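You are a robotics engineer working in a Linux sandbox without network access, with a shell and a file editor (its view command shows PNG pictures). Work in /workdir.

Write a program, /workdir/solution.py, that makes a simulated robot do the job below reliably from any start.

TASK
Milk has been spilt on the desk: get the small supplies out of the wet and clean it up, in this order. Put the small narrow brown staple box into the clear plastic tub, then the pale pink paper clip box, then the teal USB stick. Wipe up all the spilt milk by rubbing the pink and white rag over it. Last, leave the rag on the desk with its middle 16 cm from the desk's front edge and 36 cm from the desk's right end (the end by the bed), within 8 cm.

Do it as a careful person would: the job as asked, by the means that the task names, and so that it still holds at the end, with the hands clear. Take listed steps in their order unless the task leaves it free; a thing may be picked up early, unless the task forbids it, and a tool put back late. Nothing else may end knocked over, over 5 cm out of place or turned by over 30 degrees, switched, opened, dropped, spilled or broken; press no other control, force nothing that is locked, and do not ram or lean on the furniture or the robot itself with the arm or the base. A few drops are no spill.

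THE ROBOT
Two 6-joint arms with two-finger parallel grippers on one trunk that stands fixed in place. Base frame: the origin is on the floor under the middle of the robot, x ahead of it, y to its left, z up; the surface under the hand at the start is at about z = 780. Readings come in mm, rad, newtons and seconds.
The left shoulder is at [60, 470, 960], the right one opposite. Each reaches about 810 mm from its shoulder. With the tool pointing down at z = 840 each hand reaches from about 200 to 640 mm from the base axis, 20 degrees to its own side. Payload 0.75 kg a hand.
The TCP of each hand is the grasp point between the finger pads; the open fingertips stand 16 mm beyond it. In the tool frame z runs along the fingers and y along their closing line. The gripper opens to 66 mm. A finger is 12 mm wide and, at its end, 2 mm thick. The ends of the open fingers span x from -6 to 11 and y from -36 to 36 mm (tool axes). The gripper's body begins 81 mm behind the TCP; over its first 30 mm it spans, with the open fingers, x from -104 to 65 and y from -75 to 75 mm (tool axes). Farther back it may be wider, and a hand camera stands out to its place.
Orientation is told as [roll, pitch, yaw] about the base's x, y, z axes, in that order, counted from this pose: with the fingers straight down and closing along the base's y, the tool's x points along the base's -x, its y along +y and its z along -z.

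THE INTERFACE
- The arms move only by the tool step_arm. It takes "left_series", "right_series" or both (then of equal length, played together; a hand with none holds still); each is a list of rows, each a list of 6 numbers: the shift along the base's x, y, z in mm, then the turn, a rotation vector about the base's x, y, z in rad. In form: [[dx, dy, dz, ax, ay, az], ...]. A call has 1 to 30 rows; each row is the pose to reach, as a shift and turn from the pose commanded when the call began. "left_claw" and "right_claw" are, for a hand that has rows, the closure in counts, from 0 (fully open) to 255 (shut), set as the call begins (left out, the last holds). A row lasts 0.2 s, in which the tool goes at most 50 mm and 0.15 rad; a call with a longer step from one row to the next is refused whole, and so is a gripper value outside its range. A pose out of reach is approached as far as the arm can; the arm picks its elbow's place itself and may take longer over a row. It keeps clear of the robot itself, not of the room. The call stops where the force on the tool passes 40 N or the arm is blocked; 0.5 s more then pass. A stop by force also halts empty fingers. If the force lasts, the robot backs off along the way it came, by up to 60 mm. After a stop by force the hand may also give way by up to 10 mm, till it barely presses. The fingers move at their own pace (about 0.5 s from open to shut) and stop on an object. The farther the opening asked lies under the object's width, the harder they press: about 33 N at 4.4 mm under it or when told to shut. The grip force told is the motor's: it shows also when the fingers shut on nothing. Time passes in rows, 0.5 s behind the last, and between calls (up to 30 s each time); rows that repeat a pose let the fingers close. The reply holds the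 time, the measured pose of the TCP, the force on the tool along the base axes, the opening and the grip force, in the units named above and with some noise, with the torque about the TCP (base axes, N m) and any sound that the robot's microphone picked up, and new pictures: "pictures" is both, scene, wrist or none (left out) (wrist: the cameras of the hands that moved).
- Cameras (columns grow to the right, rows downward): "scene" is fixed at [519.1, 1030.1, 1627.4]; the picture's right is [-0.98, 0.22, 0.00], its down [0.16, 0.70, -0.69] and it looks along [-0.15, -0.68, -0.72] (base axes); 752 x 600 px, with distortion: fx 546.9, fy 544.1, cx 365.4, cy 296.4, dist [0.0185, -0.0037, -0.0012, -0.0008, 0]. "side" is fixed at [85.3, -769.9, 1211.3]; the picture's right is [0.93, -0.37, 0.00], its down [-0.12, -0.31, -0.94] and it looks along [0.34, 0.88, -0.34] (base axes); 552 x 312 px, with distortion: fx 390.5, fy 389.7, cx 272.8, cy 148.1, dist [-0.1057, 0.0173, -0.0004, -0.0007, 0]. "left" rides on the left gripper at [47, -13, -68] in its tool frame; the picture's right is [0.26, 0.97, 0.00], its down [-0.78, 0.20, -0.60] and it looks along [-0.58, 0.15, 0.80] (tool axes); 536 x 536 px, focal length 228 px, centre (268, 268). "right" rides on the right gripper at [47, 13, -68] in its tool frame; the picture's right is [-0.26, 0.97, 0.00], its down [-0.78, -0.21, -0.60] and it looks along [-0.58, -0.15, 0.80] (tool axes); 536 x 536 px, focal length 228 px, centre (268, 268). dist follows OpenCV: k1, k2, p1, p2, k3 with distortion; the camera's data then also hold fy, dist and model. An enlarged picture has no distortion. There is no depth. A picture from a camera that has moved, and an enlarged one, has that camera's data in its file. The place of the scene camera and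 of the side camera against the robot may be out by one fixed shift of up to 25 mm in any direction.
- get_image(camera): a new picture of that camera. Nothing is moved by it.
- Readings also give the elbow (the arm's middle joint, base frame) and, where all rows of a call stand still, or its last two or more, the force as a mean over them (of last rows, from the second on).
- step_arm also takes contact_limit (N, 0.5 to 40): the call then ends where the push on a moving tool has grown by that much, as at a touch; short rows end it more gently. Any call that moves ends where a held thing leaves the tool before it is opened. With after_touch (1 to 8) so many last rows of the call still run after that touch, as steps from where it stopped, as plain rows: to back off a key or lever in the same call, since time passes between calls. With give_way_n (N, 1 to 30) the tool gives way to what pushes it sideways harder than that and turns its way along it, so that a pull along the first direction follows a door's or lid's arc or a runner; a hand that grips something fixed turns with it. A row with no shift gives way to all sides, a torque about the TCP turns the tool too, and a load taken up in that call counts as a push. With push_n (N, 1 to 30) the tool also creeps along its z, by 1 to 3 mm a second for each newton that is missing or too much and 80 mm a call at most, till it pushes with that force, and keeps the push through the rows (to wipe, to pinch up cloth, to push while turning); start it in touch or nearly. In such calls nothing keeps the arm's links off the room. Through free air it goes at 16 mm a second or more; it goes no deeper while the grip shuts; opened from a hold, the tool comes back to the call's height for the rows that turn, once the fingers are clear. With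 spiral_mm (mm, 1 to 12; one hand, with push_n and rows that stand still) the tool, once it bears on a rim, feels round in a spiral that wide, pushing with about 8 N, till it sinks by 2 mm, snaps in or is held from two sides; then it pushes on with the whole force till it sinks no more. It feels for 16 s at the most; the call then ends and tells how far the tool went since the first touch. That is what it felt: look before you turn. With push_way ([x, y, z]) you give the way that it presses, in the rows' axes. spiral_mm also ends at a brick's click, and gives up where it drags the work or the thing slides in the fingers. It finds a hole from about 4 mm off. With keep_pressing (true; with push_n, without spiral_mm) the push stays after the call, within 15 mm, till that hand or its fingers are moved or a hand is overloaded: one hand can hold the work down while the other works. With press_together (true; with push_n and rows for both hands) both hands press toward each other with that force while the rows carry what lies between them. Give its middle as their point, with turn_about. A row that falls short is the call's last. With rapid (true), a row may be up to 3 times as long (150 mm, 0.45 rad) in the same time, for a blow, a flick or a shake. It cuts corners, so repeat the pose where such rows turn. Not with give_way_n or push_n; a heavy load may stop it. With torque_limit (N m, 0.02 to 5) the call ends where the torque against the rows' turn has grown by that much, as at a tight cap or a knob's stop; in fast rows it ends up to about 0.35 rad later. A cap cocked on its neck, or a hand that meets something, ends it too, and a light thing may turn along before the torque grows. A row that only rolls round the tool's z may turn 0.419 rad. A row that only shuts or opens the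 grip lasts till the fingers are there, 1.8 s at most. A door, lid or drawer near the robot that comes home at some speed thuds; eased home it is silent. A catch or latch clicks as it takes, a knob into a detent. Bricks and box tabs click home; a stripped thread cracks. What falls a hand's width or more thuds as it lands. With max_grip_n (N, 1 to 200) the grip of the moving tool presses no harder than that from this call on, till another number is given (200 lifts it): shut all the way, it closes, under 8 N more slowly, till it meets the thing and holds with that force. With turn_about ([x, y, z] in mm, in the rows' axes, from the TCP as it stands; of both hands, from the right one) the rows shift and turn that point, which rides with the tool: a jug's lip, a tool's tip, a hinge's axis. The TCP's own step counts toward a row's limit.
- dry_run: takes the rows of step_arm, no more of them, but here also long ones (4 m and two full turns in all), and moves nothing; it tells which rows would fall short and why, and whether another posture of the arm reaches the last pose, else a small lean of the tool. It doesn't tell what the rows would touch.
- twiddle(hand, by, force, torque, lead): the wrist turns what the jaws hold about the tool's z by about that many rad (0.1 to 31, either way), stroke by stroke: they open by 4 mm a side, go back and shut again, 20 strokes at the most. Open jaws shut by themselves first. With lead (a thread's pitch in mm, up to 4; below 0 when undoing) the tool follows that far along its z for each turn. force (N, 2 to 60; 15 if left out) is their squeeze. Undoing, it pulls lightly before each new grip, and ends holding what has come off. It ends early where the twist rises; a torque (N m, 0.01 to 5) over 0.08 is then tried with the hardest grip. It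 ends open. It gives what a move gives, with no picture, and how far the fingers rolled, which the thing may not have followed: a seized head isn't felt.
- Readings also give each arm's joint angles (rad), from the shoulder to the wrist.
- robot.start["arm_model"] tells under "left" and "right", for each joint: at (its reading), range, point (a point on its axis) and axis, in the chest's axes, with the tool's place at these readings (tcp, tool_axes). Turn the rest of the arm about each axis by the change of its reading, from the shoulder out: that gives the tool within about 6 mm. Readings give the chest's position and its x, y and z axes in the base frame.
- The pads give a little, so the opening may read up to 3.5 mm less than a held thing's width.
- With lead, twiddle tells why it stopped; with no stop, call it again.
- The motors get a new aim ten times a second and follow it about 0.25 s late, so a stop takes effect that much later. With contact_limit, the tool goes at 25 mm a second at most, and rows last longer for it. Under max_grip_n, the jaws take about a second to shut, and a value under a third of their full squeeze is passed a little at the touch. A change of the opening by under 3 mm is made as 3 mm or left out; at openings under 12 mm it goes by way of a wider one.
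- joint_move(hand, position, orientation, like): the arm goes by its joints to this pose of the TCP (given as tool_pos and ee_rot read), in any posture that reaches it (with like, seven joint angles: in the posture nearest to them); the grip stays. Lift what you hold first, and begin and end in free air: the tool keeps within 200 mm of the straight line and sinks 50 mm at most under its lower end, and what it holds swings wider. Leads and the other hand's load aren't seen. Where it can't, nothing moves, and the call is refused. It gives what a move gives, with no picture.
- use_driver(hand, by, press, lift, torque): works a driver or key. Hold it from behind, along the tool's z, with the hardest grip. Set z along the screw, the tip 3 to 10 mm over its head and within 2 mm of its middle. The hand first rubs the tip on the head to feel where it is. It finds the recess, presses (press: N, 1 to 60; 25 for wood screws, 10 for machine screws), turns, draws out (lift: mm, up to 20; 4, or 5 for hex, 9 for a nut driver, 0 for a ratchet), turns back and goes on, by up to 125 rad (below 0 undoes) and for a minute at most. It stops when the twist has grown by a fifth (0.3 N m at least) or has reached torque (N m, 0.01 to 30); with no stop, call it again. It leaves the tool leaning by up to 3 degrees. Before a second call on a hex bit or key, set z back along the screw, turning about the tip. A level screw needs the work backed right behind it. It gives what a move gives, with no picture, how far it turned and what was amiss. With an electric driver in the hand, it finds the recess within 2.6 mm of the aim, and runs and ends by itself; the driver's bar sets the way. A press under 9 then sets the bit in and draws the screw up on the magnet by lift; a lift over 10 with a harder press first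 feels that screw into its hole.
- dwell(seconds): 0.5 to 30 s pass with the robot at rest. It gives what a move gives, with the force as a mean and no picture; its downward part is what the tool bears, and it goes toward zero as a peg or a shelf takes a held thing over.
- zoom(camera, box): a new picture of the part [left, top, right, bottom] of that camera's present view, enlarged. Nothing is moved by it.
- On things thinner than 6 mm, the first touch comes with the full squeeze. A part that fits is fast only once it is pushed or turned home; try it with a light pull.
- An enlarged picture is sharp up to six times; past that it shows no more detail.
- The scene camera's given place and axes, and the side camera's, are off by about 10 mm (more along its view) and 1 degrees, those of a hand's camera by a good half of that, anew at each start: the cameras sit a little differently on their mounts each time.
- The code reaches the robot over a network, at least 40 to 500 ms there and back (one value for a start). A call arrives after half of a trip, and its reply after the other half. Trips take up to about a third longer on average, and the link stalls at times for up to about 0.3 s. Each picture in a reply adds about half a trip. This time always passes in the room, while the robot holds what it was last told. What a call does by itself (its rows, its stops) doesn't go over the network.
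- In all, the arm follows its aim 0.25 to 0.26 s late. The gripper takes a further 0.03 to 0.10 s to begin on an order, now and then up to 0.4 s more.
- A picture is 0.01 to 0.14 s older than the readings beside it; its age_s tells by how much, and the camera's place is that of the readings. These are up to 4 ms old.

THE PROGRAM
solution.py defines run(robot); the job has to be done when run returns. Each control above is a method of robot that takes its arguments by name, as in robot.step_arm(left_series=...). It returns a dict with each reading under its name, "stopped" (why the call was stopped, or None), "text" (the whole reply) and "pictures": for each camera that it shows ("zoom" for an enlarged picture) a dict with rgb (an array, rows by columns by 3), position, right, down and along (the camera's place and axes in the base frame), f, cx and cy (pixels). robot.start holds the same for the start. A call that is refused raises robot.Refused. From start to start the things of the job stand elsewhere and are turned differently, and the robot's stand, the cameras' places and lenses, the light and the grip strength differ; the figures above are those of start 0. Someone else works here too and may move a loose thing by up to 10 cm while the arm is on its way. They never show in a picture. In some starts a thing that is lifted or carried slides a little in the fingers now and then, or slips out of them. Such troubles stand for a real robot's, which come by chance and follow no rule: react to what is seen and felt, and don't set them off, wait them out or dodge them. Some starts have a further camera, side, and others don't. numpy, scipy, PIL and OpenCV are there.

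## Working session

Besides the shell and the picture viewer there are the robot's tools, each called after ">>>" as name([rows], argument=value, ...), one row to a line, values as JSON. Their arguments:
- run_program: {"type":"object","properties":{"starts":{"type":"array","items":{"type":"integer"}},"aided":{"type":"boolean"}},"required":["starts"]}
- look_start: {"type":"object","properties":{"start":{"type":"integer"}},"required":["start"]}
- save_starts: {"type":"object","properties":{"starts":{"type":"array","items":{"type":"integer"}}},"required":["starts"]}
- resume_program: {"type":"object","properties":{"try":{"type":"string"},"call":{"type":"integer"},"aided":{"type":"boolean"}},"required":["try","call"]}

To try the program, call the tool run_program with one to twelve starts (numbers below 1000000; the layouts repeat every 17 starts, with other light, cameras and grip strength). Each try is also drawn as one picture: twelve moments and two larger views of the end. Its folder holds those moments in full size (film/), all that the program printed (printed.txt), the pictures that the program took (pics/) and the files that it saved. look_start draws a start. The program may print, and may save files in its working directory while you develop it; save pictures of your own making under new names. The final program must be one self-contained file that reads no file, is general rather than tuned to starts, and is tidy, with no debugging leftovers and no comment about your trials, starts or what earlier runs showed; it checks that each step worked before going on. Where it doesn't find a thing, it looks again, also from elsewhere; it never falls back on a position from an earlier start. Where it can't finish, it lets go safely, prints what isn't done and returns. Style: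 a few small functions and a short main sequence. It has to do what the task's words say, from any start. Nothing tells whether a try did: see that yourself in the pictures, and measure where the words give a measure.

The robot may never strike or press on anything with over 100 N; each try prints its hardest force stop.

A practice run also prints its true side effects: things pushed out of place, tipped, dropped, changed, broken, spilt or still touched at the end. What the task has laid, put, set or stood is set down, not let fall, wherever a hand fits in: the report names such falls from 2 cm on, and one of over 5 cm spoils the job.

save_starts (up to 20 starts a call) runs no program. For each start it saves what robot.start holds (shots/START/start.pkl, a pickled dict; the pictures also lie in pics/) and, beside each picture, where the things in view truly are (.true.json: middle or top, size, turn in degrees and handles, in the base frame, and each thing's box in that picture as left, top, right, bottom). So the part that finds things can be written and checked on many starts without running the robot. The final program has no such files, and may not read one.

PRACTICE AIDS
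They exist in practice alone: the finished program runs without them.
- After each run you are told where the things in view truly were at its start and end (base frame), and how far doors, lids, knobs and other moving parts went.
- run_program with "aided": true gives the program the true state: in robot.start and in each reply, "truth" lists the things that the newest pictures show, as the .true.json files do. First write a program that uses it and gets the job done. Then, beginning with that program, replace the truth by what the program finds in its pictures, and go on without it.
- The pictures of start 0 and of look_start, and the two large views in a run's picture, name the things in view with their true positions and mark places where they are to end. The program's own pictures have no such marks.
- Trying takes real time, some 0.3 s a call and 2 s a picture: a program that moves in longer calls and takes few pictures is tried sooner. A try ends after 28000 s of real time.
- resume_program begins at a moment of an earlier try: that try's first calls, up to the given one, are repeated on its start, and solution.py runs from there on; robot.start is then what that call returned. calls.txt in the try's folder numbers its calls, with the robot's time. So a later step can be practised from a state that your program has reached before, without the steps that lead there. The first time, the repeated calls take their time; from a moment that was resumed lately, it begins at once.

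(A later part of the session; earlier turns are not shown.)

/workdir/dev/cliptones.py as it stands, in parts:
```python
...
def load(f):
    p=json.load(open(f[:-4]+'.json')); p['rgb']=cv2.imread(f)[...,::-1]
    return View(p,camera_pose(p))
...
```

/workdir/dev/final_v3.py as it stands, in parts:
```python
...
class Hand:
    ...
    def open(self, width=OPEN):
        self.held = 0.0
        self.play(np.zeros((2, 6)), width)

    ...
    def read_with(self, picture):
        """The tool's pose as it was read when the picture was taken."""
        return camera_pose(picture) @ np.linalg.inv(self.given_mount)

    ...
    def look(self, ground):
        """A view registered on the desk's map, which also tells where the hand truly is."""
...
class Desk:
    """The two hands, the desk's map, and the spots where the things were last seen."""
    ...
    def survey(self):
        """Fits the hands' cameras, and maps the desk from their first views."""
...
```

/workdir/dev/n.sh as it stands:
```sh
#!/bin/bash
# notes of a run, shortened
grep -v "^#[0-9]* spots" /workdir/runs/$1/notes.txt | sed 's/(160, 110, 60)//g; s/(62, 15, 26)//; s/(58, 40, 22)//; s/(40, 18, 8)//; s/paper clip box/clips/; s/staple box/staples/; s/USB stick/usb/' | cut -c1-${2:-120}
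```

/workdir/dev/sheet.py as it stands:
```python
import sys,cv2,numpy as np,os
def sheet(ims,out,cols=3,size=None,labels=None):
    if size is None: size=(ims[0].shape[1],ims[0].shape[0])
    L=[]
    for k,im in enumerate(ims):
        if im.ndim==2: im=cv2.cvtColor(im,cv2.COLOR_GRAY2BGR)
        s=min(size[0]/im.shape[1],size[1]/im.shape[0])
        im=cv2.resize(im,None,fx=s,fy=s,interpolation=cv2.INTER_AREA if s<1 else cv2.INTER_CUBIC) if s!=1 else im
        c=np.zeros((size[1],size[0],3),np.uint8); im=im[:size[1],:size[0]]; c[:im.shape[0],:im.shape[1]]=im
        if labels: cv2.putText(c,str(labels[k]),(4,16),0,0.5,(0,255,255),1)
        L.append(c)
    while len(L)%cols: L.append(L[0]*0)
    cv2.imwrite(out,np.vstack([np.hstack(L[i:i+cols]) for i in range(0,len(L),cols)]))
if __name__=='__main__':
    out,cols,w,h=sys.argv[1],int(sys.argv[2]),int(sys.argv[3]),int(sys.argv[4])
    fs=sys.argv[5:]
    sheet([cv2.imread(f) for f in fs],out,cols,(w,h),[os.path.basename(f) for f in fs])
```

View /workdir/view/a.png

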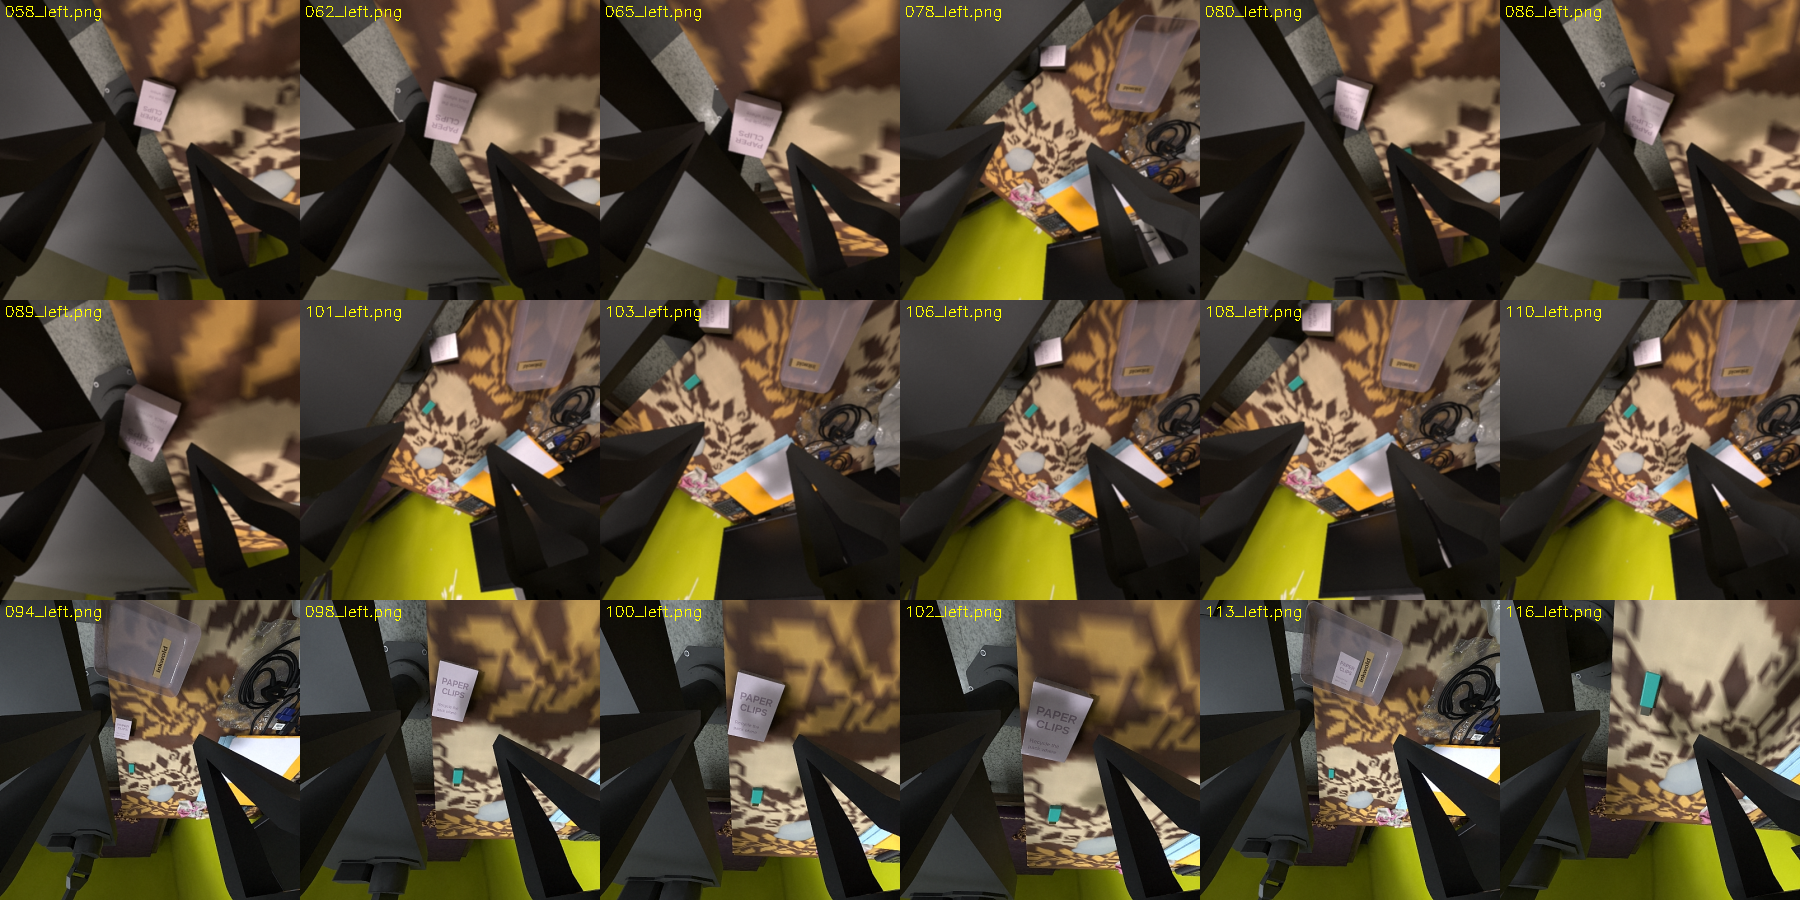

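```bash
cd /workdir; cat > solution.py <<'E'
import numpy as np
def show(tag,r):
    print(tag,r['time_s'],r['left_tool_pos'],np.degrees(r['left_ee_rot']).round(),'w',r['left_width'],r['left_finger_force'],'F',r['left_force'],r['stopped'],[(t['centre'],t.get('yaw')) for t in r.get('truth',[]) if 'clip' in t['name']])
def run(robot):
    show('start',robot.start); print(robot.start['text'][:700])
    show('img',robot.get_image(camera='left'))
    r=robot.step_arm(left_series=[[0]*6]*4,left_claw=255,max_grip_n=12,pictures='wrist'); show('shut',r); print(r['text'][:300])
    for k in range(3):
        r=robot.step_arm(left_series=[[6,0,24,0,0,0]],pictures='wrist'); show('lift',r)
E
```

```text
(no output)
```

>>> resume_program(try="034_start301587", call=56, aided=true)

```text
start 301587: the program crashed; ended at 96 s after 1 calls; force stops 0; side effects: none; picture: runs/037_start301587/film.png
truly, at the start (base frame, mm): staple box middle [403.0, 170.0, 793.0], turned 58.0 degrees; clear tub middle [359.0, 324.0, 810.0], turned 49.0 degrees; paper clip box middle [243.0, 169.0, 791.0], turned 140.0 degrees; usb stick middle [275.0, 49.0, 784.0], turned -90.0 degrees; pink rag middle [569.0, -217.0, 788.0], its own corners [[487.0, -151.0, 781.0], [535.0, -273.0, 781.0], [646.0, -292.0, 785.0], [647.0, -140.0, 781.0]], 46% lying open; front desk strip top [355.0, 335.0, 780.0], turned -90.0 degrees
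truly, at the end (base frame, mm): staple box middle [384.0, 298.0, 797.0], turned -131.0 degrees; clear tub middle [359.0, 324.0, 810.0], turned 49.0 degrees; paper clip box middle [243.0, 169.0, 791.0], turned 140.0 degrees; usb stick middle [275.0, 49.0, 784.0], turned -90.0 degrees; pink rag middle [569.0, -217.0, 788.0], its own corners [[487.0, -151.0, 781.0], [535.0, -273.0, 781.0], [646.0, -292.0, 785.0], [647.0, -140.0, 781.0]], 46% lying open; front desk strip top [355.0, 335.0, 780.0], turned -90.0 degrees; near power lead middle [586.0, 353.0, 786.0]; crumpled plastic bag middle [596.0, 338.0, 784.0], its own corners [[509.0, 441.0, 787.0], [519.0, 252.0, 780.0], [680.0, 234.0, 781.0], [678.0, 433.0, 780.0]], 80% lying open; near lead plug middle [609.0, 333.0, 800.0], turned 35.0 degrees; video lead middle [657.0, 154.0, 784.0]; bottom paper sheet middle [688.0, 113.0, 805.0], its own corners [[576.0, 203.0, 794.0], [589.0, 8.0, 795.0], [800.0, 22.0, 816.0], [786.0, 218.0, 815.0]], 100% lying open; top paper sheet middle [689.0, 114.0, 806.0], its own corners [[574.0, 201.0, 794.0], [594.0, 6.0, 796.0], [804.0, 28.0, 817.0], [783.0, 223.0, 815.0]], 100% lying open; middle paper sheet middle [690.0, 115.0, 806.0], its own corners [[572.0, 198.0, 794.0], [598.0, 4.0, 797.0], [808.0, 33.0, 817.0], [781.0, 227.0, 815.0]], 100% lying open; near lead connector middle [654.0, 368.0, 789.0], turned -174.0 degrees; lower blue folder middle [673.0, 37.0, 794.0], turned -86.0 degrees; lower blue folder cover middle [674.0, 37.0, 796.0], turned to -0.0 degrees (shut 0.0, open 178.0)
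truly, parts that move: lower blue folder cover turns from 0 (shut) to 178 (open) degrees: -0 at the start, -0 to -0 on the way, -0 at the end; upper blue folder cover turns from 0 (shut) to 178 (open) degrees: -0 at the start, -0 to -0 on the way, -0 at the end; left key slides from 0 (shut) to 3 (open) mm: -0 at the start, -0 to -0 on the way, -0 at the end; right ctrl key slides from 0 (shut) to 3 (open) mm: -0 at the start, -0 to -0 on the way, -0 at the end; down key slides from 0 (shut) to 3 (open) mm: -0 at the start, -0 to -0 on the way, -0 at the end; right key slides from 0 (shut) to 3 (open) mm: -0 at the start, -0 to -0 on the way, -0 at the end; number pad zero key slides from 0 (shut) to 3 (open) mm: -0 at the start, -0 to -0 on the way, -0 at the end; number pad dot key slides from 0 (shut) to 3 (open) mm: -0 at the start, -0 to -0 on the way, -0 at the end
start 96.1 [256.3, 181.1, 821.3] [  -7.   -8. -127.] w 65.7 0.1 F [2.5, -3.2, 6.0] None [([243.0, 169.0, 791.0], 140.0)]
time_s: 96.1
left_tool_pos: [256.3, 181.1, 821.3]
left_ee_rot: [-0.122, -0.136, -2.21]
left_force: [2.5, -3.2, 6.0]
left_moment: [0.36, 0.25, -0.1]
left_width: 65.7
left_finger_force: 0.1
left_joint angles: [0.883, 0.316, 0.0, 2.026, 0.206, 0.897, -1.473]
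left_elbow: [155.0, 354.0, 1226.8]
right_tool_pos: [298.2, -352.4, 1085.6]
right_ee_rot: [0.009, -0.028, 0.0]
right_force: [0.9, 1.6, 0.1]
right_moment: [-0.02, -0.02, 0.02]
right_width: 66.0
right_finger_force: 0.1
right_joint angles: [0.461, -0.325, 0.0, 1.822, -0.003, 1.616, 0.461]
right_elbow: [25.0, -486.9, 1262.7]
left joints allow a turn about the tool's z of: [1.571, -4.538]
chest position: [0.0, 0.0, 960.0]
chest axes: [[1.0, 0.0, 
Traceback (most recent call last):
  File "solution.py", line 6, in run
    show('img',robot.get_image(camera='left'))
    ~~~~^^^^^^^^^^^^^^^^^^^^^^^^^^^^^^^^^^^^^^
  File "solution.py", line 3, in show
    print(tag,r['time_s'],r['left_tool_pos'],np.degrees(r['left_ee_rot']).round(),'w',r['left_width'],r['left_finger_force'],'F',r['left_force'],r['stopped'],[(t['centre'],t.get('yaw')) for t in r.get('truth',[]) if 'clip' in t['name']])
              ~^^^^^^^^^^
KeyError: 'time_s'
```

>>> resume_program(try="034_start301587", call=58, aided=true)

```text
start 301587: the program crashed; ended at 102 s after 1 calls; force stops 0; side effects: none; picture: runs/038_start301587/film.png
truly, at the start (base frame, mm): staple box middle [403.0, 170.0, 793.0], turned 58.0 degrees; clear tub middle [359.0, 324.0, 810.0], turned 49.0 degrees; paper clip box middle [243.0, 169.0, 791.0], turned 140.0 degrees; usb stick middle [275.0, 49.0, 784.0], turned -90.0 degrees; pink rag middle [569.0, -217.0, 788.0], its own corners [[487.0, -151.0, 781.0], [535.0, -273.0, 781.0], [646.0, -292.0, 785.0], [647.0, -140.0, 781.0]], 46% lying open; front desk strip top [355.0, 335.0, 780.0], turned -90.0 degrees
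truly, at the end (base frame, mm): staple box middle [384.0, 298.0, 797.0], turned -131.0 degrees; clear tub middle [359.0, 324.0, 810.0], turned 49.0 degrees; paper clip box middle [221.0, 181.0, 789.0], turned 141.0 degrees; usb stick middle [275.0, 49.0, 784.0], turned -90.0 degrees; pink rag middle [569.0, -217.0, 788.0], its own corners [[487.0, -151.0, 781.0], [535.0, -273.0, 781.0], [646.0, -292.0, 785.0], [647.0, -140.0, 781.0]], 46% lying open; front desk strip top [355.0, 335.0, 780.0], turned -90.0 degrees; near power lead middle [586.0, 353.0, 786.0]; crumpled plastic bag middle [596.0, 338.0, 784.0], its own corners [[509.0, 441.0, 787.0], [519.0, 252.0, 780.0], [680.0, 234.0, 781.0], [678.0, 433.0, 780.0]], 80% lying open; near lead plug middle [609.0, 333.0, 800.0], turned 35.0 degrees; video lead middle [657.0, 154.0, 784.0]
truly, parts that move: lower blue folder cover turns from 0 (shut) to 178 (open) degrees: -0 at the start, -0 to -0 on the way, -0 at the end
start 102.0 [252.5, 184.1, 902.5] [  -9.   -7. -126.] w 0.0 0.1 F [-0.1, 1.8, -8.7] None [([221.0, 181.0, 789.0], 141.0)]
time_s: 102.0
left_tool_pos: [252.5, 184.1, 902.5]
left_ee_rot: [-0.159, -0.128, -2.199]
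left_force: [-0.1, 1.8, -8.7]
left_moment: [-0.3, -0.23, 0.05]
left_width: 0.0
left_finger_force: 0.1
left_joint angles: [0.885, 0.161, 0.0, 1.929, 0.175, 1.182, -1.403]
left_elbow: [128.0, 387.0, 1246.8]
right_tool_pos: [298.1, -352.4, 1085.7]
right_ee_rot: [0.009, -0.028, 0.0]
right_force: [0.7, 1.5, 0.1]
right_moment: [-0.02, -0.02, 0.02]
right_width: 66.0
right_finger_force: 0.1
right_joint angles: [0.461, -0.325, 0.0, 1.822, -0.003, 1.616, 0.461]
right_elbow: [25.0, -487.9, 1262.7]
left joints allow a turn about the tool's z of: [1.571, -4.363]
chest position: [0.0, 0.0, 960.0]
chest axes: [[1.0, 0.
Traceback (most recent call last):
  File "solution.py", line 6, in run
    show('img',robot.get_image(camera='left'))
    ~~~~^^^^^^^^^^^^^^^^^^^^^^^^^^^^^^^^^^^^^^
  File "solution.py", line 3, in show
    print(tag,r['time_s'],r['left_tool_pos'],np.degrees(r['left_ee_rot']).round(),'w',r['left_width'],r['left_finger_force'],'F',r['left_force'],r['stopped'],[(t['centre'],t.get('yaw')) for t in r.get('truth',[]) if 'clip' in t['name']])
              ~^^^^^^^^^^
KeyError: 'time_s'
```

```bash
cd /workdir; cat runs/030_start7/solution.py; cat runs/030_start7/printed.txt | head -50 | cut -c1-400; cat runs/029_start453227/printed.txt | head -20 | cut -c1-500; dev/n.sh 028_start453227 | grep -A3 "sees clips" | head -20
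```

```text
"""Puts the small supplies into the tub, wipes up the milk with the rag, and leaves the rag in its place.

The hands' cameras do all the looking. Their first views make a map of the desk cloth's pattern, and every
later view is registered on that map, which also tells where the soft arm has truly brought the hand.
"""
import itertools
from collections import namedtuple
from contextlib import suppress

import cv2
import numpy as np
from scipy.ndimage import map_coordinates
from scipy.optimize import least_squares, minimize
from scipy.spatial.transform import Rotation

DESK = 780.0                            # height of the desk top; all lengths are in mm
AREA = (170, 730, -520, 640)            # x and y limits of the part of the desk that is mapped
STRIP = (230, 530, -380, 120)           # the part of it whose beige is the measure for all colours
DOWN = np.diag([-1.0, 1.0, -1.0])       # tool axes with the fingers straight down
OPEN = 66.0                             # the fingers' widest opening
DOUBT = np.repeat([8.0, 0.05], 3)       # how far a camera may be from where it is read, in mm and rad


# ---------------------------------------------------------------- poses and pictures

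def pose_of(axes, place):
    pose = np.eye(4)
    pose[:3, :3], pose[:3, 3] = axes, place
    return pose


def moved(pose, step):
    """The pose after a shift and a turn about its own origin, both in base axes."""
    return pose_of(Rotation.from_rotvec(step[3:]).as_matrix() @ pose[:3, :3], pose[:3, 3] + step[:3])


def step_between(start, end):
    turn = Rotation.from_matrix(end[:3, :3] @ start[:3, :3].T).as_rotvec()
    return np.r_[end[:3, 3] - start[:3, 3], turn]


def blur(image, sigma):
    return cv2.GaussianBlur(image, (0, 0), sigma)


def sample(image, pixels):
    return map_coordinates(image, [pixels[..., 1], pixels[..., 0]], order=1, mode="nearest")


def disc(radius):
    return cv2.getStructuringElement(cv2.MORPH_ELLIPSE, (2 * radius + 1,) * 2)


def grown(mask, size):
    """The mask widened by size pixels, or narrowed if size is negative."""
    return (cv2.dilate if size > 0 else cv2.erode)(mask.astype(np.uint8), disc(abs(size))) > 0


def camera_pose(picture):
    axes = np.column_stack([picture["right"], picture["down"], picture["along"]])
    return pose_of(Rotation.from_matrix(axes).as_matrix(), picture["position"])


class View:
    """A picture, its camera's pose, and the mask of the pixels that no finger hides."""

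    def __init__(self, picture, pose):
        self.lens = np.array([[picture["f"], 0, picture["cx"] - 0.5],
                              [0, picture["f"], picture["cy"] - 0.5], [0, 0, 1]])
        self.rgb, self.pose, self.tones = picture["rgb"].astype(np.float32), pose, None
        self.free = np.zeros(self.rgb.shape[:2], np.uint8)
        self.free[2:-2, 2:-2] = 1

    def project(self, points):
        seen = (points - self.pose[:3, 3]) @ self.pose[:3, :3] @ self.lens.T
        return seen[..., :2] / np.maximum(seen[..., 2:], 1e-3)

    def rays(self, places):
        """Directions, in the camera's own axes, of places (x, y) on the desk."""
        seen = (np.c_[places, np.full(len(places), DESK)] - self.pose[:3, 3]) @ self.pose[:3, :3]
        return seen / np.linalg.norm(seen, axis=1, keepdims=True)

    def plan(self, height=0.0, area=AREA, cell=1.0, image=None):
        """The picture laid out on the level plane this high over the desk (rows along x), and where it is valid."""
        grid = np.array([[0, cell, area[0]], [cell, 0, area[2]], [0, 0, DESK + height]])
        grid[:, 2] -= self.pose[:3, 3]
        warp = self.lens @ self.pose[:3, :3].T @ grid
        size = (int((area[3] - area[2]) / cell), int((area[1] - area[0]) / cell))
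        image = self.rgb if image is None else image
        flat = cv2.warpPerspective(image, warp, size, flags=cv2.WARP_INVERSE_MAP | cv2.INTER_LINEAR)
        valid = cv2.warpPerspective(self.free, warp, size, flags=cv2.WARP_INVERSE_MAP | cv2.INTER_NEAREST)
        rows, cols = np.ogrid[:size[1], :size[0]]
        depth = warp[2, 0] * cols + warp[2, 1] * rows + warp[2, 2]
        lift = self.pose[2, 3] - DESK - height
        return flat, (valid > 0) & (depth > 0) & (depth < 2.5 * lift)


# ---------------------------------------------------------------- registering pictures on the desk's pattern

def matches(one, other, reach, patch, cell):
    """Places where the same bit of desk pattern lies in two plans, up to reach apart."""
    (a, a_valid), (b, b_valid) = one, other
    half, span = int(patch / cell / 2), int(reach / cell)
    inner = cv2.erode((a_valid & b_valid).astype(np.uint8), np.ones((2 * half + 1,) * 2), borderValue=0)
    corners = cv2.goodFeaturesToTrack(a, 120, 0.01, half * 0.7, mask=inner, blockSize=half)
    b = cv2.copyMakeBorder(b, span, span, span, span, cv2.BORDER_CONSTANT)
    pairs = []
    for col, row in [] if corners is None else corners[:, 0].astype(int):
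        window = b[row - half:row + half + 2 * span + 1, col - half:col + half + 2 * span + 1]
        bit = a[row - half:row + half + 1, col - half:col + half + 1]
        fit = cv2.matchTemplate(window, bit, cv2.TM_CCOEFF_NORMED)
        _, best, _, (j, i) = cv2.minMaxLoc(fit)
        if best > 0.75 and 0 < i < 2 * span and 0 < j < 2 * span:
            lines = np.array([fit[i - 1:i + 2, j], fit[i, j - 1:j + 2]])
            peak = (lines[:, 2] - lines[:, 0]) / (2 * (2 * best - lines[:, 0] - lines[:, 2]) + 1e-6)
            pairs.append([(row, col), np.array([row + i - span, col + j - span]) + peak])
    if len(pairs) < 8:
        return None
    pairs = np.array(pairs) * cell + (AREA[0], AREA[2])
    _, agree = cv2.findHomography(pairs[:, 0], pairs[:, 1], cv2.RANSAC, 1.5 * cell)
    return pairs[agree[:, 0] > 0] if agree is not None and agree.sum() >= 8 else None


def adjust(views, priors, links):
    """Moves the views' poses so that linked rays meet on the desk."""
    def misfit(steps):
        steps = steps.reshape(-1, 6)
        poses = {view: moved(prior, step * DOUBT) for view, prior, step in zip(views, priors, steps)}
        errors = [steps.ravel()]
        for a, b, a_rays, b_rays, distance in links:
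            at, bt = poses.get(a, a.pose), poses.get(b, b.pose)
            rays = b_rays @ bt[:3, :3].T
            seen = (bt[:3, 3] + rays * (DESK - bt[2, 3]) / rays[:, 2:] - at[:3, 3]) @ at[:3, :3]
            errors.append(((seen / np.linalg.norm(seen, axis=1, keepdims=True) - a_rays) * distance).ravel())
        return np.concatenate(errors)

    guess = np.ravel([step_between(prior, view.pose) / DOUBT for view, prior in zip(views, priors)])
    steps = least_squares(misfit, guess, loss="soft_l1", max_nfev=25).x.reshape(-1, 6)
    for view, prior, step in zip(views, priors, steps):
        view.pose = moved(prior, step * DOUBT)


def register(views, fixed=(), reach=70):
    """Corrects the views' poses against each other and the fixed views. Returns the number of matches."""
    priors = [view.pose for view in views]
    for reach, patch, cell in ((reach, 44, 2), (8, 32, 1)):
        plans = {view: view.plan(cell=cell, image=blur(view.rgb[..., 1], 0.8)) for view in (*views, *fixed)}
        links = []
        for a, b in (*itertools.combinations(views, 2), *itertools.product(views, fixed)):
            pairs = matches(plans[a], plans[b], reach, patch, cell)
            if pairs is not None:
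                links.append((a, b, a.rays(pairs[:, 0]), b.rays(pairs[:, 1]), a.pose[2, 3] - DESK))
        if links:
            adjust(views, priors, links)
    return sum(len(link[2]) for link in links)


def desk_map(views):
    """The median of the views' plans, as the picture of a camera high above the desk."""
    plans = [view.plan(image=view.rgb[..., 1]) for view in views]
    stack = np.sort([np.where(valid, flat / np.median(flat[valid]), np.inf) for flat, valid in plans], axis=0)
    count = np.isfinite(stack).sum(axis=0)
    middle = sum(np.take_along_axis(stack, np.maximum(k, 0)[None], 0)[0] for k in ((count - 1) // 2, count // 2))
    grey = np.where(count > 0, 40 * middle, 0)
    view = View({"rgb": np.dstack([grey] * 3), "f": 1000.0, "cx": 0.5, "cy": 0.5},
                pose_of([[0, 1, 0], [1, 0, 0], [0, 0, -1]], (AREA[0], AREA[2], DESK + 1000)))
    view.free &= count > 0
    return view


# ---------------------------------------------------------------- the fingers in the hand's picture

def finger_edges(side, width):
    """Outer edge, tip and inner edge of a finger as its camera sees it, in the tool frame."""
    near, far = np.array([7.3, side * width / 2, 16]), np.array([-1.8, side * width / 2, 16])
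    return np.array([near + (5.8, side * 9.4, -25), near, far, far + (-8.4, 0, -40)])


def fit_mount(pictures, mount):
    """The camera's true pose in the tool frame, from where the open fingers lie in its pictures."""
    view = View(pictures[0], mount)
    backdrop = np.max([blur(picture["rgb"] @ np.float32([2, 0, -1]), 0.8) for picture in pictures], axis=0)
    backdrop = blur(np.log(np.clip(backdrop, 25, 160)), 1.0)
    along = np.linspace(0.05, 0.95, 16)[:, None, None]

    def contrast(shift, gap):
        view.pose = moved(mount, np.r_[shift, 0, 0, 0])
        total = 0.0
        for side in (-1, 1):
            corners = view.project(finger_edges(side, OPEN))
            edges = np.diff(corners, axis=0)
            out = -side * gap * edges[:, ::-1] * (1, -1) / np.linalg.norm(edges, axis=1, keepdims=True)
            points = corners[:-1] + along * edges
            total += np.mean(sample(backdrop, points + out) - sample(backdrop, points - out))
        return -total

    shift = min(itertools.product(range(-16, 17, 4), repeat=3), key=lambda shift: contrast(shift, 9))
    for gap in (8, 4, 2):
        simplex = shift + np.vstack([np.zeros(3), np.eye(3) * gap / 2])
        shift = minimize(contrast, shift, (gap,), "Nelder-Mead", options={"initial_simplex": simplex, "xatol": 0.05}).x
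    return moved(mount, np.r_[shift, 0, 0, 0])


def hidden_by_hand(picture, mount, width):
    """The pixels of a hand's picture that its fingers cover, or what they hold when not open."""
    eye = View(picture, mount)
    hidden = np.zeros_like(eye.free)
    for side in (-1, 1):
        outer, near, far, inner = eye.project(finger_edges(side, width))
        outline = [near + 10 * (outer - near), near, far, far + 10 * (inner - far)]
        cv2.fillPoly(hidden, [np.int32(outline + [(outline[0][0], outline[3][1])])], 1)
    if width < OPEN - 5:
        held = eye.project(np.array(list(itertools.product((-36, 36), (-width / 2 - 2, width / 2 + 2), (-4, 28)))))
        cv2.fillPoly(hidden, [cv2.convexHull(np.int32(held))], 1)
    return grown(hidden, 6)


# ---------------------------------------------------------------- finding things by colour and outline

Tones = namedtuple("Tones", "red yellow light ink sheen glare")     # red and yellow are zero for the cloth's beige
Thing = namedtuple("Thing", "name colour sizes")                    # sizes: length, width, height as it may lie
Spot = namedtuple("Spot", "place yaw size score")                   # yaw: the direction of its length


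def ramp(value, zero, one):
    return np.clip((value - zero) / (one - zero), 0, 1)


def ratios(rgb):
    logs = np.log(rgb + 4)
    return logs[..., 0] - logs[..., 1], logs[..., 1] - logs[..., 2]


def beige_of(views):
    """The colour ratios of the desk cloth's beige in one camera's views."""
    plans = [view.plan(area=STRIP, image=blur(view.rgb, 1)) for view in views]
    pixels = np.concatenate([flat[valid] for flat, valid in plans])
    red, yellow = ratios(pixels[pixels[:, 1] > np.median(pixels[:, 1])])
    counts = np.histogram2d(red, yellow, 40, [(0.0, 0.4), (0.06, 0.46)])[0]
    return np.unravel_index(blur(counts, 1.5).argmax(), counts.shape) * np.array(0.01) + (0.005, 0.065)


def tones_of(view, beige):
    """What each pixel shows: hue, brightness against the cloth, thin dark lines, thin light lines and glare."""
    rgb = blur(view.rgb, 0.8)
    red, yellow = ratios(rgb)
    tones = Tones(red - np.float32(beige[0]), yellow - np.float32(beige[1]), light=rgb[..., 0],
                  ink=cv2.morphologyEx(np.log(rgb[..., 0] + rgb[..., 1] + 8), cv2.MORPH_BLACKHAT, disc(3)),
                  sheen=cv2.morphologyEx(np.log(rgb[..., 2] + 8), cv2.MORPH_TOPHAT, disc(3)),
                  glare=ramp(rgb[..., ::2].min(axis=2), 235, 250))
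    lit = tones.light[(cloth(tones) > 0.5) & (tones.yellow < 0.5) & (view.free > 0)]
    return tones._replace(light=tones.light / np.float32(np.percentile(lit, 90) if lit.size else 255))


def cloth(t):
    return ramp(t.red, -0.09, -0.04) * ramp(t.yellow + 0.25 * np.minimum(t.red, 0.25), -0.10, -0.04)


def tan(t):
    return (ramp(t.yellow, -0.05, 0.08) * ramp(t.yellow, 0.45, 0.3)
            * ramp(abs(t.red - 0.4 * t.yellow + 0.02), 0.11, 0.06) * ramp(t.light, 0.05, 0.25))


def print_on_tan(t):
    return np.minimum(t.ink, 0.5) * ramp(t.red - 0.4 * t.yellow, 0.10, 0.05) * ramp(t.yellow, -0.10, -0.02)


def pale_pink(t):
    hue = ramp(t.yellow, -0.14, -0.21) * ramp(t.red - 0.6 * t.yellow, 0.05, 0.09) * ramp(t.red, 0.12, 0.05)
    return np.maximum(hue, t.glare) * ramp(t.light, 0.45, 0.9)


def teal(t):
    return ramp(t.red, -0.5, -0.8) * ramp(t.yellow, -0.3, -0.2)


def lilac(t):
    return ramp(t.yellow, -0.04, -0.16) * ramp(t.red, -0.10, -0.05) * ramp(t.red, 0.3, 0.2)


def pink(t):
    return ramp(t.red, 0.15, 0.3) * ramp(t.yellow, -0.25, -0.4) * ramp(t.light, 0.1, 0.3)


def white(t):
    return ramp(t.yellow + t.red, -0.08, -0.16) * ramp(t.red, -0.32, -0.24) * ramp(t.light, 0.1, 0.3)


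def pink_or_white(t):
    return np.maximum(pink(t), white(t))


def milky(t):
    return white(t) * ramp(t.red, -0.05, -0.09) * ramp(t.light, 0.3, 0.5) * ramp(blur(t.ink, 3), 0.03, 0.015)


STAPLES = Thing("staple box", tan, ((62, 15, 26), (62, 26, 15)))
CLIPS = Thing("paper clip box", pale_pink, ((58, 40, 22), (58, 22, 40)))
STICK = Thing("USB stick", teal, ((40, 18, 8),))
TUB = Thing("tub", lilac, ((160, 110, 60),))
RAG = Thing("rag", pink_or_white, ())
MILK = Thing("milk", milky, ())
PRINT = {15: (("Inkwold", 3.05, 31),),  # on the staple box, by the face's width: text, scale and baseline
         26: (("STAPLES", 2.95, -8), ("No. 10 1000", 1.95, 72))}


def evidence(views, colour, height, area, cell=1.0, unseen=0.5):
    """A plan of how much the views show the colour at this height."""
    flats, valids = zip(*(view.plan(height, area, cell, np.float32(colour(view.tones))) for view in views))
    count = np.sum(valids, axis=0)
    return np.float32(np.where(count > 0, np.sum(flats, axis=0, where=valids) / np.maximum(count, 1), unseen))


def patch_axes(size, yaw, cell):
    """The cells of a small plan, measured along and across a rectangle in its middle."""
    half = int((np.hypot(*size[:2]) / 2 + 12) / cell)
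    x, y = np.mgrid[-half:half + 1, -half:half + 1] * cell
    return x * np.cos(yaw) + y * np.sin(yaw), y * np.cos(yaw) - x * np.sin(yaw)
< truncated lines 319-662 >
..., yaw=None, hand=None):
        hand = hand or min(self.hands, key=lambda hand: apart(place, hand.shoulder))
        self.make_way(hand)
        hand.travel(hand.vantage(place, distance, yaw), 20)
        return hand.look(self.map)

    def sees(self, thing, view, area, least=SURE):
        """Whether the view shows the thing within the area. If so, its spot is noted."""
        spot = locate(thing, [view], area)
        if spot.score > least:
            self.spots[thing] = spot._replace(yaw=nearest_turn(spot.yaw, self.spots[thing].yaw))
        return spot.score > least

    def expect(self, thing, place):
        self.spots[thing] = self.spots[thing]._replace(place=np.array(place[:2]))

    def search(self, thing):
        """Looks where the thing was, then over the whole desk from near to far. Gives the place looked at last."""
        last = self.spots[thing].place
        others = [self.corner + (x, y) for x in (80, 200, 320) for y in range(130, 1000, 200)]
        for place in (last, *sorted(others, key=lambda other: apart(other, last))):
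            if self.sees(thing, self.look_at(place), self.around(place, 190)):
                return place
        raise Stuck(f"the {thing.name} isn't to be seen")

    def find(self, thing):
        """Searches till the thing is seen from right above."""
        for _ in range(3):
            if apart(self.search(thing), self.spots[thing].place) < 40:
                break
        return self.spots[thing]

    def known(self, thing):
        """The spot where the thing was last seen; it is searched for if it hasn't been seen clearly."""
        return self.spots[thing] if self.spots[thing].score > SURE else self.find(thing)

    def over_tub(self):
        """A view from right above the tub, which is followed if it has moved."""
        for _ in range(3):
            tub = self.spots[TUB]
            view = self.look_at(tub.place, 330, tub.yaw + np.pi / 2, self.left)
            if not self.sees(TUB, view, self.around(tub.place, 220)):
                self.search(TUB)
            elif apart(tub.place, self.spots[TUB].place) < 20:
                break
        return view

    def look_into_tub(self, *expected):
        """Notes where along the tub its contents lie, with brightness judged against the tub's own floor."""
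        view, tub = self.over_tub(), self.spots[TUB]
        floor = np.percentile(view.plan(area=self.around(tub.place, 45), image=view.tones.light)[0], 40)
        view.tones = view.tones._replace(light=0.45 * (view.tones.light / floor) ** 2)
        for thing in (*self.in_tub, *expected):
            spot = locate(thing, [view], self.around(tub.place, 110))
            offset = np.array([heading(tub.yaw), heading(tub.yaw + np.pi / 2)]) @ (spot.place - tub.place)
            if spot.score > SURE and np.all(abs(offset) < np.array(tub.size[:2]) / 2):
                self.in_tub[thing] = offset[0], abs(heading(spot.yaw - tub.yaw)) @ spot.size[:2] / 2

    def free_slot(self, width):
        """The first place along the tub with room for this width and the fingers, else the roomiest."""
        slots = np.arange(width / 2 - 50, 59 - width / 2)
        room = np.full(len(slots), 13.0)
        for middle, half in self.in_tub.values():
            room = np.minimum(room, abs(slots - middle) - half - width / 2)
        return self.spots[TUB].place + slots[room.argmax()] * heading(self.spots[TUB].yaw)


# ---------------------------------------------------------------- the supplies

UPRIGHT = (0, 5, 10, 15)                # leans, in degrees, at which the hand fits into the tub


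def plan_grasp(desk, spot):
    """A hand, its aim, and whether that grasp serves for the tub or only to bring the thing closer."""
    z = TOUCH + (9 if spot.size[2] > 12 else 4)
    for hand, leans in ((desk.left, UPRIGHT), (desk.right, (20, 25, 30)),
                        (desk.left, (20, 25, 30, 35, 40, 45)), (desk.right, (35, 40, 45))):
        aim = hand.least_lean(*spot.place, z, nearest_turn(spot.yaw, hand.bearing(spot.place)), leans)
        if aim:
            return hand, aim, leans is UPRIGHT
    raise Stuck("it lies out of reach")


def pick_up(desk, thing, hand, aim):
    """Comes down on the thing in steps, looking before each, and lifts it. False if it has moved or isn't held."""
    desk.make_way(hand)
    hand.travel(aim.backed(CARRY))
    for z in (DESK + 80, DESK + 52, aim.z):
        seen = desk.sees(thing, hand.look(desk.map), desk.around(aim, 90), 0.3)
        spot = desk.spots[thing]
        if not seen or apart(spot.place, aim) > 15:
            return False
        aim = aim._replace(x=spot.place[0], y=spot.place[1], yaw=nearest_turn(spot.yaw, aim.yaw))
        if z > aim.z:
            hand.go(aim.backed(z))
    hand.open(spot.size[1] + 24)
    hand.go(aim, 6, 12)
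    if thing is STICK:
        hand.touch()
    if hand.pose[2, 3] > aim.z + 9 or not hand.shut(12, 8):
        return False
    hand.go(aim.backed(CARRY), 10, 25)
    return True


def set_down(hand, aim, above=35):
    """Lowers what the hand holds till it stands, and lets go. False if it stops too far above the aim."""
    hand.go(aim._replace(z=aim.z + 68))
    hand.touch()
    if hand.pose[2, 3] > aim.z + above:
        return False
    hand.open(hand.width + 7)
    return True


def bring_closer(desk, thing, hand):
    """Sets the thing down where the left hand can take it upright, as far as may be from all else."""
    bare = grown(grown(evidence(desk.views, cloth, 0, desk.area) > 0.5, 2), -2)
    room = cv2.distanceTransform(np.uint8(bare), cv2.DIST_L2, 3)[::10, ::10]
    for place in (np.argwhere(room > 0) * 10 + desk.area[::2])[np.argsort(-room[room > 0])]:
        aim = Aim(*place, CARRY, hand.bearing(place), hand.aim.lean)
        upright = Aim(aim.x + 15, aim.y - 15, CARRY, 0, 0)
        if aim.y < desk.left.shoulder[1] and hand.reaches(aim) and desk.left.reaches(upright):
            break
    hand.travel(aim)
    if not set_down(hand, aim._replace(z=TOUCH + 7)):
        raise Stuck("there is no room to set it down")
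    desk.expect(thing, place)


def put_in_tub(desk, thing):
    """Carries the thing over a free slot, sees that the tub is still there, and sets it down."""
    hand = desk.left
    for strict in (True, True, False, False):
        tub, place = desk.spots[TUB], desk.free_slot(hand.held)
        aim = Aim(*place, TOUCH + 10, nearest_turn(tub.yaw + np.pi / 2, hand.bearing(place)), hand.aim.lean)
        hand.travel(aim._replace(z=CARRY))
        seen = locate(TUB, [hand.look(desk.map)], desk.around(tub.place, 220))
        there = seen.score > 0.15 and apart(seen.place, tub.place) < 25
        if (there or not strict) and set_down(hand, aim, 14 if strict else 35):
            desk.expect(thing, place)
            return
        desk.look_into_tub()
    raise Stuck("the way into the tub is blocked")


def stow(desk, thing):
    """Gets the thing into the tub, taking it anew wherever it has been moved or has slipped to."""
    for _ in range(ATTEMPTS):
        hand, aim, direct = plan_grasp(desk, desk.known(thing))
        try:
            if pick_up(desk, thing, hand, aim):
                put_in_tub(desk, thing) if direct else bring_closer(desk, thing, hand)
        except Slipped:
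            desk.expect(thing, hand.pose[:3, 3])
        hand.rise()
        hand.open()
        if apart(desk.spots[thing].place, desk.spots[TUB].place) < 160:
            desk.look_into_tub(thing)
        if thing in desk.in_tub:
            return
        desk.find(thing)
    raise Stuck("it doesn't stay in the hand")


# ---------------------------------------------------------------- the rag

HANG = DESK + 175                       # TCP height at which the rag hangs clear of the desk
RAG_GOAL = (160, 360)                   # from the desk's front edge and from its right end
PASSES = 5


def pinch(desk, hand, place):
    """Comes down on the rag, looking that it still lies there, and pinches it. False if the fingers stay empty."""
    aim = hand.least_lean(*place, TOUCH + 20, hand.bearing(place))
    if aim is None:
        raise Stuck("the rag lies out of reach")
    desk.make_way(hand)
    hand.travel(aim.backed(CARRY))
    for z in (DESK + 65, aim.z):
        under = evidence([hand.look(desk.map)], RAG.colour, 15, desk.around(aim, 30)).mean()
        if under < 0.55:
            return False
        hand.go(aim.backed(z), 6)
    hand.sink()
    return hand.shut(200, 0.8, **PRESS)


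def with_rag(desk, work, *arguments):
    """Does the work with the rag in the right hand, taking it up anew whenever it isn't held."""
    hand = desk.right
    for attempt in range(ATTEMPTS):
        try:
            if hand.held or pinch(desk, hand, desk.find(RAG).place + (attempt > 2) * 15 * heading(2.4 * attempt)):
                hand.rise(HANG)
                return work(desk, *arguments)
        except Slipped:
            desk.expect(RAG, hand.pose[:3, 3])
        hand.open()
        hand.rise(HANG)
    raise Stuck("the rag doesn't stay in the hand")


def lower_rag(desk, place, farthest):
    """Brings the rag down on the place, with a lean that also reaches the farthest one."""
    hand = desk.right
    aim = hand.least_lean(*farthest, TOUCH, hand.bearing(place))
    if aim is None:
        raise Stuck("the place for the rag is out of reach")
    aim = aim._replace(x=place[0], y=place[1], z=TOUCH + 15)
    desk.make_way(hand)
    hand.travel(aim._replace(z=HANG), 15)
    hand.go(aim, 8, 25)
    hand.sink()


def rub(desk, milk, yaw, widen):
    """Rubs to and fro along yaw over the milk's spot, then holds the rag aside. Gives a view of the spot."""
    hand, radius = desk.right, max(milk.size) / 2
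    lines = np.linspace(-radius - widen, radius + widen, int((radius + widen) / 9) + 2)
    ends = [milk.place + (-1) ** k * (radius + 30) * heading(yaw) + line * heading(yaw + np.pi / 2)
            for k, line in enumerate(lines)]
    lower_rag(desk, ends[0], max(ends, key=lambda end: apart(end, hand.shoulder)))
    for end in ends[1:]:
        hand.slide(end)
    hand.rise(HANG)
    hand.travel(Aim(milk.place[0], desk.corner[1] + 80, HANG, 0, 0), 20)
    return desk.look_at(milk.place, 400, hand=desk.left)


def changed(before, after):
    """Over how many square millimetres the hue differs between two plans."""
    change = after - before
    return np.sum(abs(blur(np.nan_to_num(change - np.nanmedian(change)), 3)) > 0.04)


def wipe(desk):
    """Rubs crosswise by turns, till no milk is seen and a pass no longer takes a film off the cloth."""
    milk, before = desk.known(MILK), None
    area = desk.around(milk.place, 100)
    for turn in range(PASSES):
        view = with_rag(desk, rub, milk, turn * np.pi / 2, 15 * min(turn, 1))
        wet = locate(MILK, [view], area).score > 0
        after = evidence([view], lambda tones: tones.red + tones.yellow, 0, area, unseen=np.nan)
        if turn and not wet and changed(before, after) < 300:
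            return
        before = after
    if wet:
        raise Stuck("milk is left")


def lay_rag(desk, place):
    lower_rag(desk, place, place)
    desk.right.open()
    desk.right.rise(HANG)
    desk.expect(RAG, place)


def leave_rag(desk):
    goal = desk.corner + RAG_GOAL
    for _ in range(4):
        with_rag(desk, lay_rag, goal)
        if apart(desk.find(RAG).place, goal) < 50:
            return
    raise Stuck("it comes to lie beside its place")


# ---------------------------------------------------------------- the job

def let_go(hand):
    """Lowers what the hand holds onto whatever is under it, and lifts the hand clear."""
    with suppress(Slipped):
        if hand.held:
            hand.touch()
            hand.open(hand.width + 12)
    hand.rise(HANG)


STEPS = (("look over the desk", Desk.survey),
         ("put the staple box into the tub", lambda desk: stow(desk, STAPLES)),
         ("put the paper clip box into the tub", lambda desk: stow(desk, CLIPS)),
         ("put the USB stick into the tub", lambda desk: stow(desk, STICK)),
         ("wipe up the milk", wipe),
         ("leave the rag in its place", leave_rag))


def run(robot):
    desk = Desk(robot)
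    for done, (name, step) in enumerate(STEPS):
        try:
            step(desk)
        except (Stuck, robot.Refused) as trouble:
            print(f"Could not {name}: {trouble}. Not done:", "; ".join(rest for rest, _ in STEPS[done:]))
            break
    for hand in desk.hands:
        let_go(hand)


def run(robot):
    hand = Hand(robot, "left")
    shown = False
    for x in (215, 230, 250):
        line = []
        for yaw in (-150, -128, -90, -60, -30, 0, 52):
            ok = ""
            for lean in (0, 5, 10, 15):
                aim = Aim(x, 175, 793, np.radians(yaw), np.radians(lean))
                rows = [step_between(hand.pose, aim.backed(z).pose()).tolist() for z in (CARRY, aim.z)]
                r = robot.dry_run(left_series=rows)
                bad = "body" in r["text"]
                if (bad and not shown) or (x, yaw, lean) == (250, 0, 0):
                    shown = True
                    print(list(r), r["text"][:500])
                ok += "B" if bad else "?" if "short" in r["text"] else "."
            line.append(f"{yaw}:{ok}")
        print(x, *line)
['stopped', 'text', 'left hand would fall short', 'truth', 'pictures'] left hand would fall short: row 2 (row 2: the arm would meet the robot's body; short by 18.0 mm and 0.0 rad; no clear posture reaches the last pose from here; it does with the tool turned by [0.227, 0.14, 0.0] rad about the base axes)
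215 -150:BBB. -128:BBBB -90:BBBB -60:BBBB -30:BBBB 0:...B 52:BBBB
230 -150:.... -128:B... -90:BBBB -60:BBBB -30:...B 0:.... 52:BBBB
['stopped', 'text', 'every row is in reach', 'truth', 'pictures'] every row is in reach
250 -150:.... -128:.... -90:.... -60:.... -30:.... 0:.... 52:....
{'left_tool_pos': [233.4, 183.1, 802.2], 'left_ee_rot': [-0.005, -0.021, -2.128], 'left_force': [1.5, -4.5, 6.8], 'left_width': 39.4, 'stopped': None} []
[('paper clip box', [234.0, 180.0, 791.0])]
#47 sees clips S([241.0 166.5] 51.0  0.71)
#50 sees clips S([241.0 167.5] 50.0  0.60)
#52 sees clips S([239.5 164.0] 52.0  0.57)
#54 down [241.5 163.6 807.2] A(239.5 164.0 805.0 -128.0 0.00)
#56 STOPPED stopped in row 4 (left hand): the held thing left the tool; the commanded pose is now the measured one
#56 SLIP [234.8 166.8 889.9]
#60 sees clips S([235.0 174.0] 50.0  0.64)
#62 sees clips S([235.0 174.0] 50.0  0.65)
#64 sees clips S([233.5 174.0] 51.0  0.51)
#66 sees clips S([235.0 172.5] 52.0  0.56)
#71 down [234.1 174.0 814.9] A(235.0 172.5 805.0 -128.0 0.00)
#76 sees clips S([235.0 174.0] 50.0  0.63)
#78 sees clips S([235.0 174.0] 52.0  0.63)
#80 sees clips S([235.0 174.0] 50.0  0.55)
#82 sees clips S([235.0 174.0] 52.0  0.55)
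#84 down [236.1 175.0 806.7] A(235.0 174.0 805.0 -128.0 0.00)
#90 tub S([356.5 322.5] 139.0  0.71) S([356.5 322.5] 140.0  0.33)
#97 set 39.4 [350.6 326.9 808.9] A(353.7 324.9 806.0 49.0 0.00)
```

```bash
cd /workdir; cp dev/final_v3.py solution.py; cd dev; cat > repics.py <<'E'
"""Rebuilds a try from its saved pictures alone."""
from replay import *
import json,glob,geo
START=pickle.load(open('/workdir/runs/036_start301587/log.pkl','rb'))[0][2]
def loadpic(f):
    p=json.load(open(f[:-4]+'.json')); p['rgb']=np.ascontiguousarray(cv2.imread(f)[...,::-1]); return p
def from_pics(d,start=START):
    F=[f for f in sorted(glob.glob(d+'/pics/*.png')) if not os.path.basename(f).startswith('000')]
    class R: pass
    R.start=start; desk=Desk(R)
    R.start=dict(start,pictures={s:loadpic(f'{d}/pics/000_{s}.png') for s in('left','right')})
    it=iter(F[:8])
    for h in desk.hands:
        h.go=lambda *a,**k:None; h.picture=lambda:loadpic(next(it))
    desk.survey(); return desk,F[8:]
def err(e): return '[%5.1f %5.1f %5.1f | %5.1f %5.1f %5.1f]'%(*e[:3],*np.degrees(e[3:]))
if __name__=='__main__':
    desk,F=from_pics('/workdir/runs/034_start301587')
    reg=geo.register; import arm
    def spy(*a): n=reg(*a); print('n',n,end=' '); return n
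    arm.register=spy
    for f in F[:16]:
        h=desk.left; h.picture=lambda:loadpic(f); v=h.look(desk.map); print(os.path.basename(f),h.read_with(loadpic(f))[:3,3].round(),err(h.error))
E
python3 repics.py
```

```text
n 96 022_left.png [400. 167. 900.] [  1.4  -2.7   0.3 |   1.2  -0.7  -5.3]
n 95 025_left.png [398. 171. 858.] [  0.7  -2.8  -0.0 |   0.9  -0.8  -5.4]
n 72 028_left.png [398. 172. 832.] [  0.8  -3.1   0.4 |   1.0  -0.8  -5.6]
n 38 038_left.png [387. 299. 904.] [ -1.2  -5.3   0.2 |   1.1  -1.4  -5.5]
n 73 054_left.png [ 390.  372. 1044.] [ -0.9  -4.1  -0.5 |   1.7  -1.3  -4.7]
n 32 058_left.png [239. 174. 900.] [  2.2  -4.3   1.3 |   0.5  -0.8  -5.4]
n 15 062_left.png [240. 171. 859.] [ -5.3  -2.2 -16.0 |  -0.2  -8.0  -6.8]
n 10 065_left.png [247. 180. 845.] [ -3.5  -4.7  -8.2 |   0.4  -6.0  -5.2]
n 101 078_left.png [ 292.  144. 1090.] [ -1.2  -1.9  -0.9 |  -0.2  -1.4  -4.1]
n 25 080_left.png [217. 181. 900.] [  2.0  -4.1   0.9 |   0.4  -0.9  -5.4]
n 17 086_left.png [223. 184. 860.] [  1.7  -4.7   1.5 |   0.3  -0.7  -5.6]
n 8 089_left.png [221. 185. 828.] [  3.5  -0.8 -10.3 |  -2.3  -3.8  -7.9]
n 98 101_left.png [ 252.  140. 1078.] [  0.8  -0.8   0.5 |   0.0  -1.2  -4.5]
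n 97 103_left.png [ 348.  173. 1071.] [ -1.1  -1.5  -0.6 |   0.5  -1.3  -4.4]
n 95 106_left.png [ 264.  138. 1069.] [  0.4  -1.6   0.3 |  -0.0  -1.3  -4.4]
n 98 108_left.png [ 341.  176. 1082.] [ -1.0  -1.5  -0.4 |   0.5  -1.4  -4.3]
```

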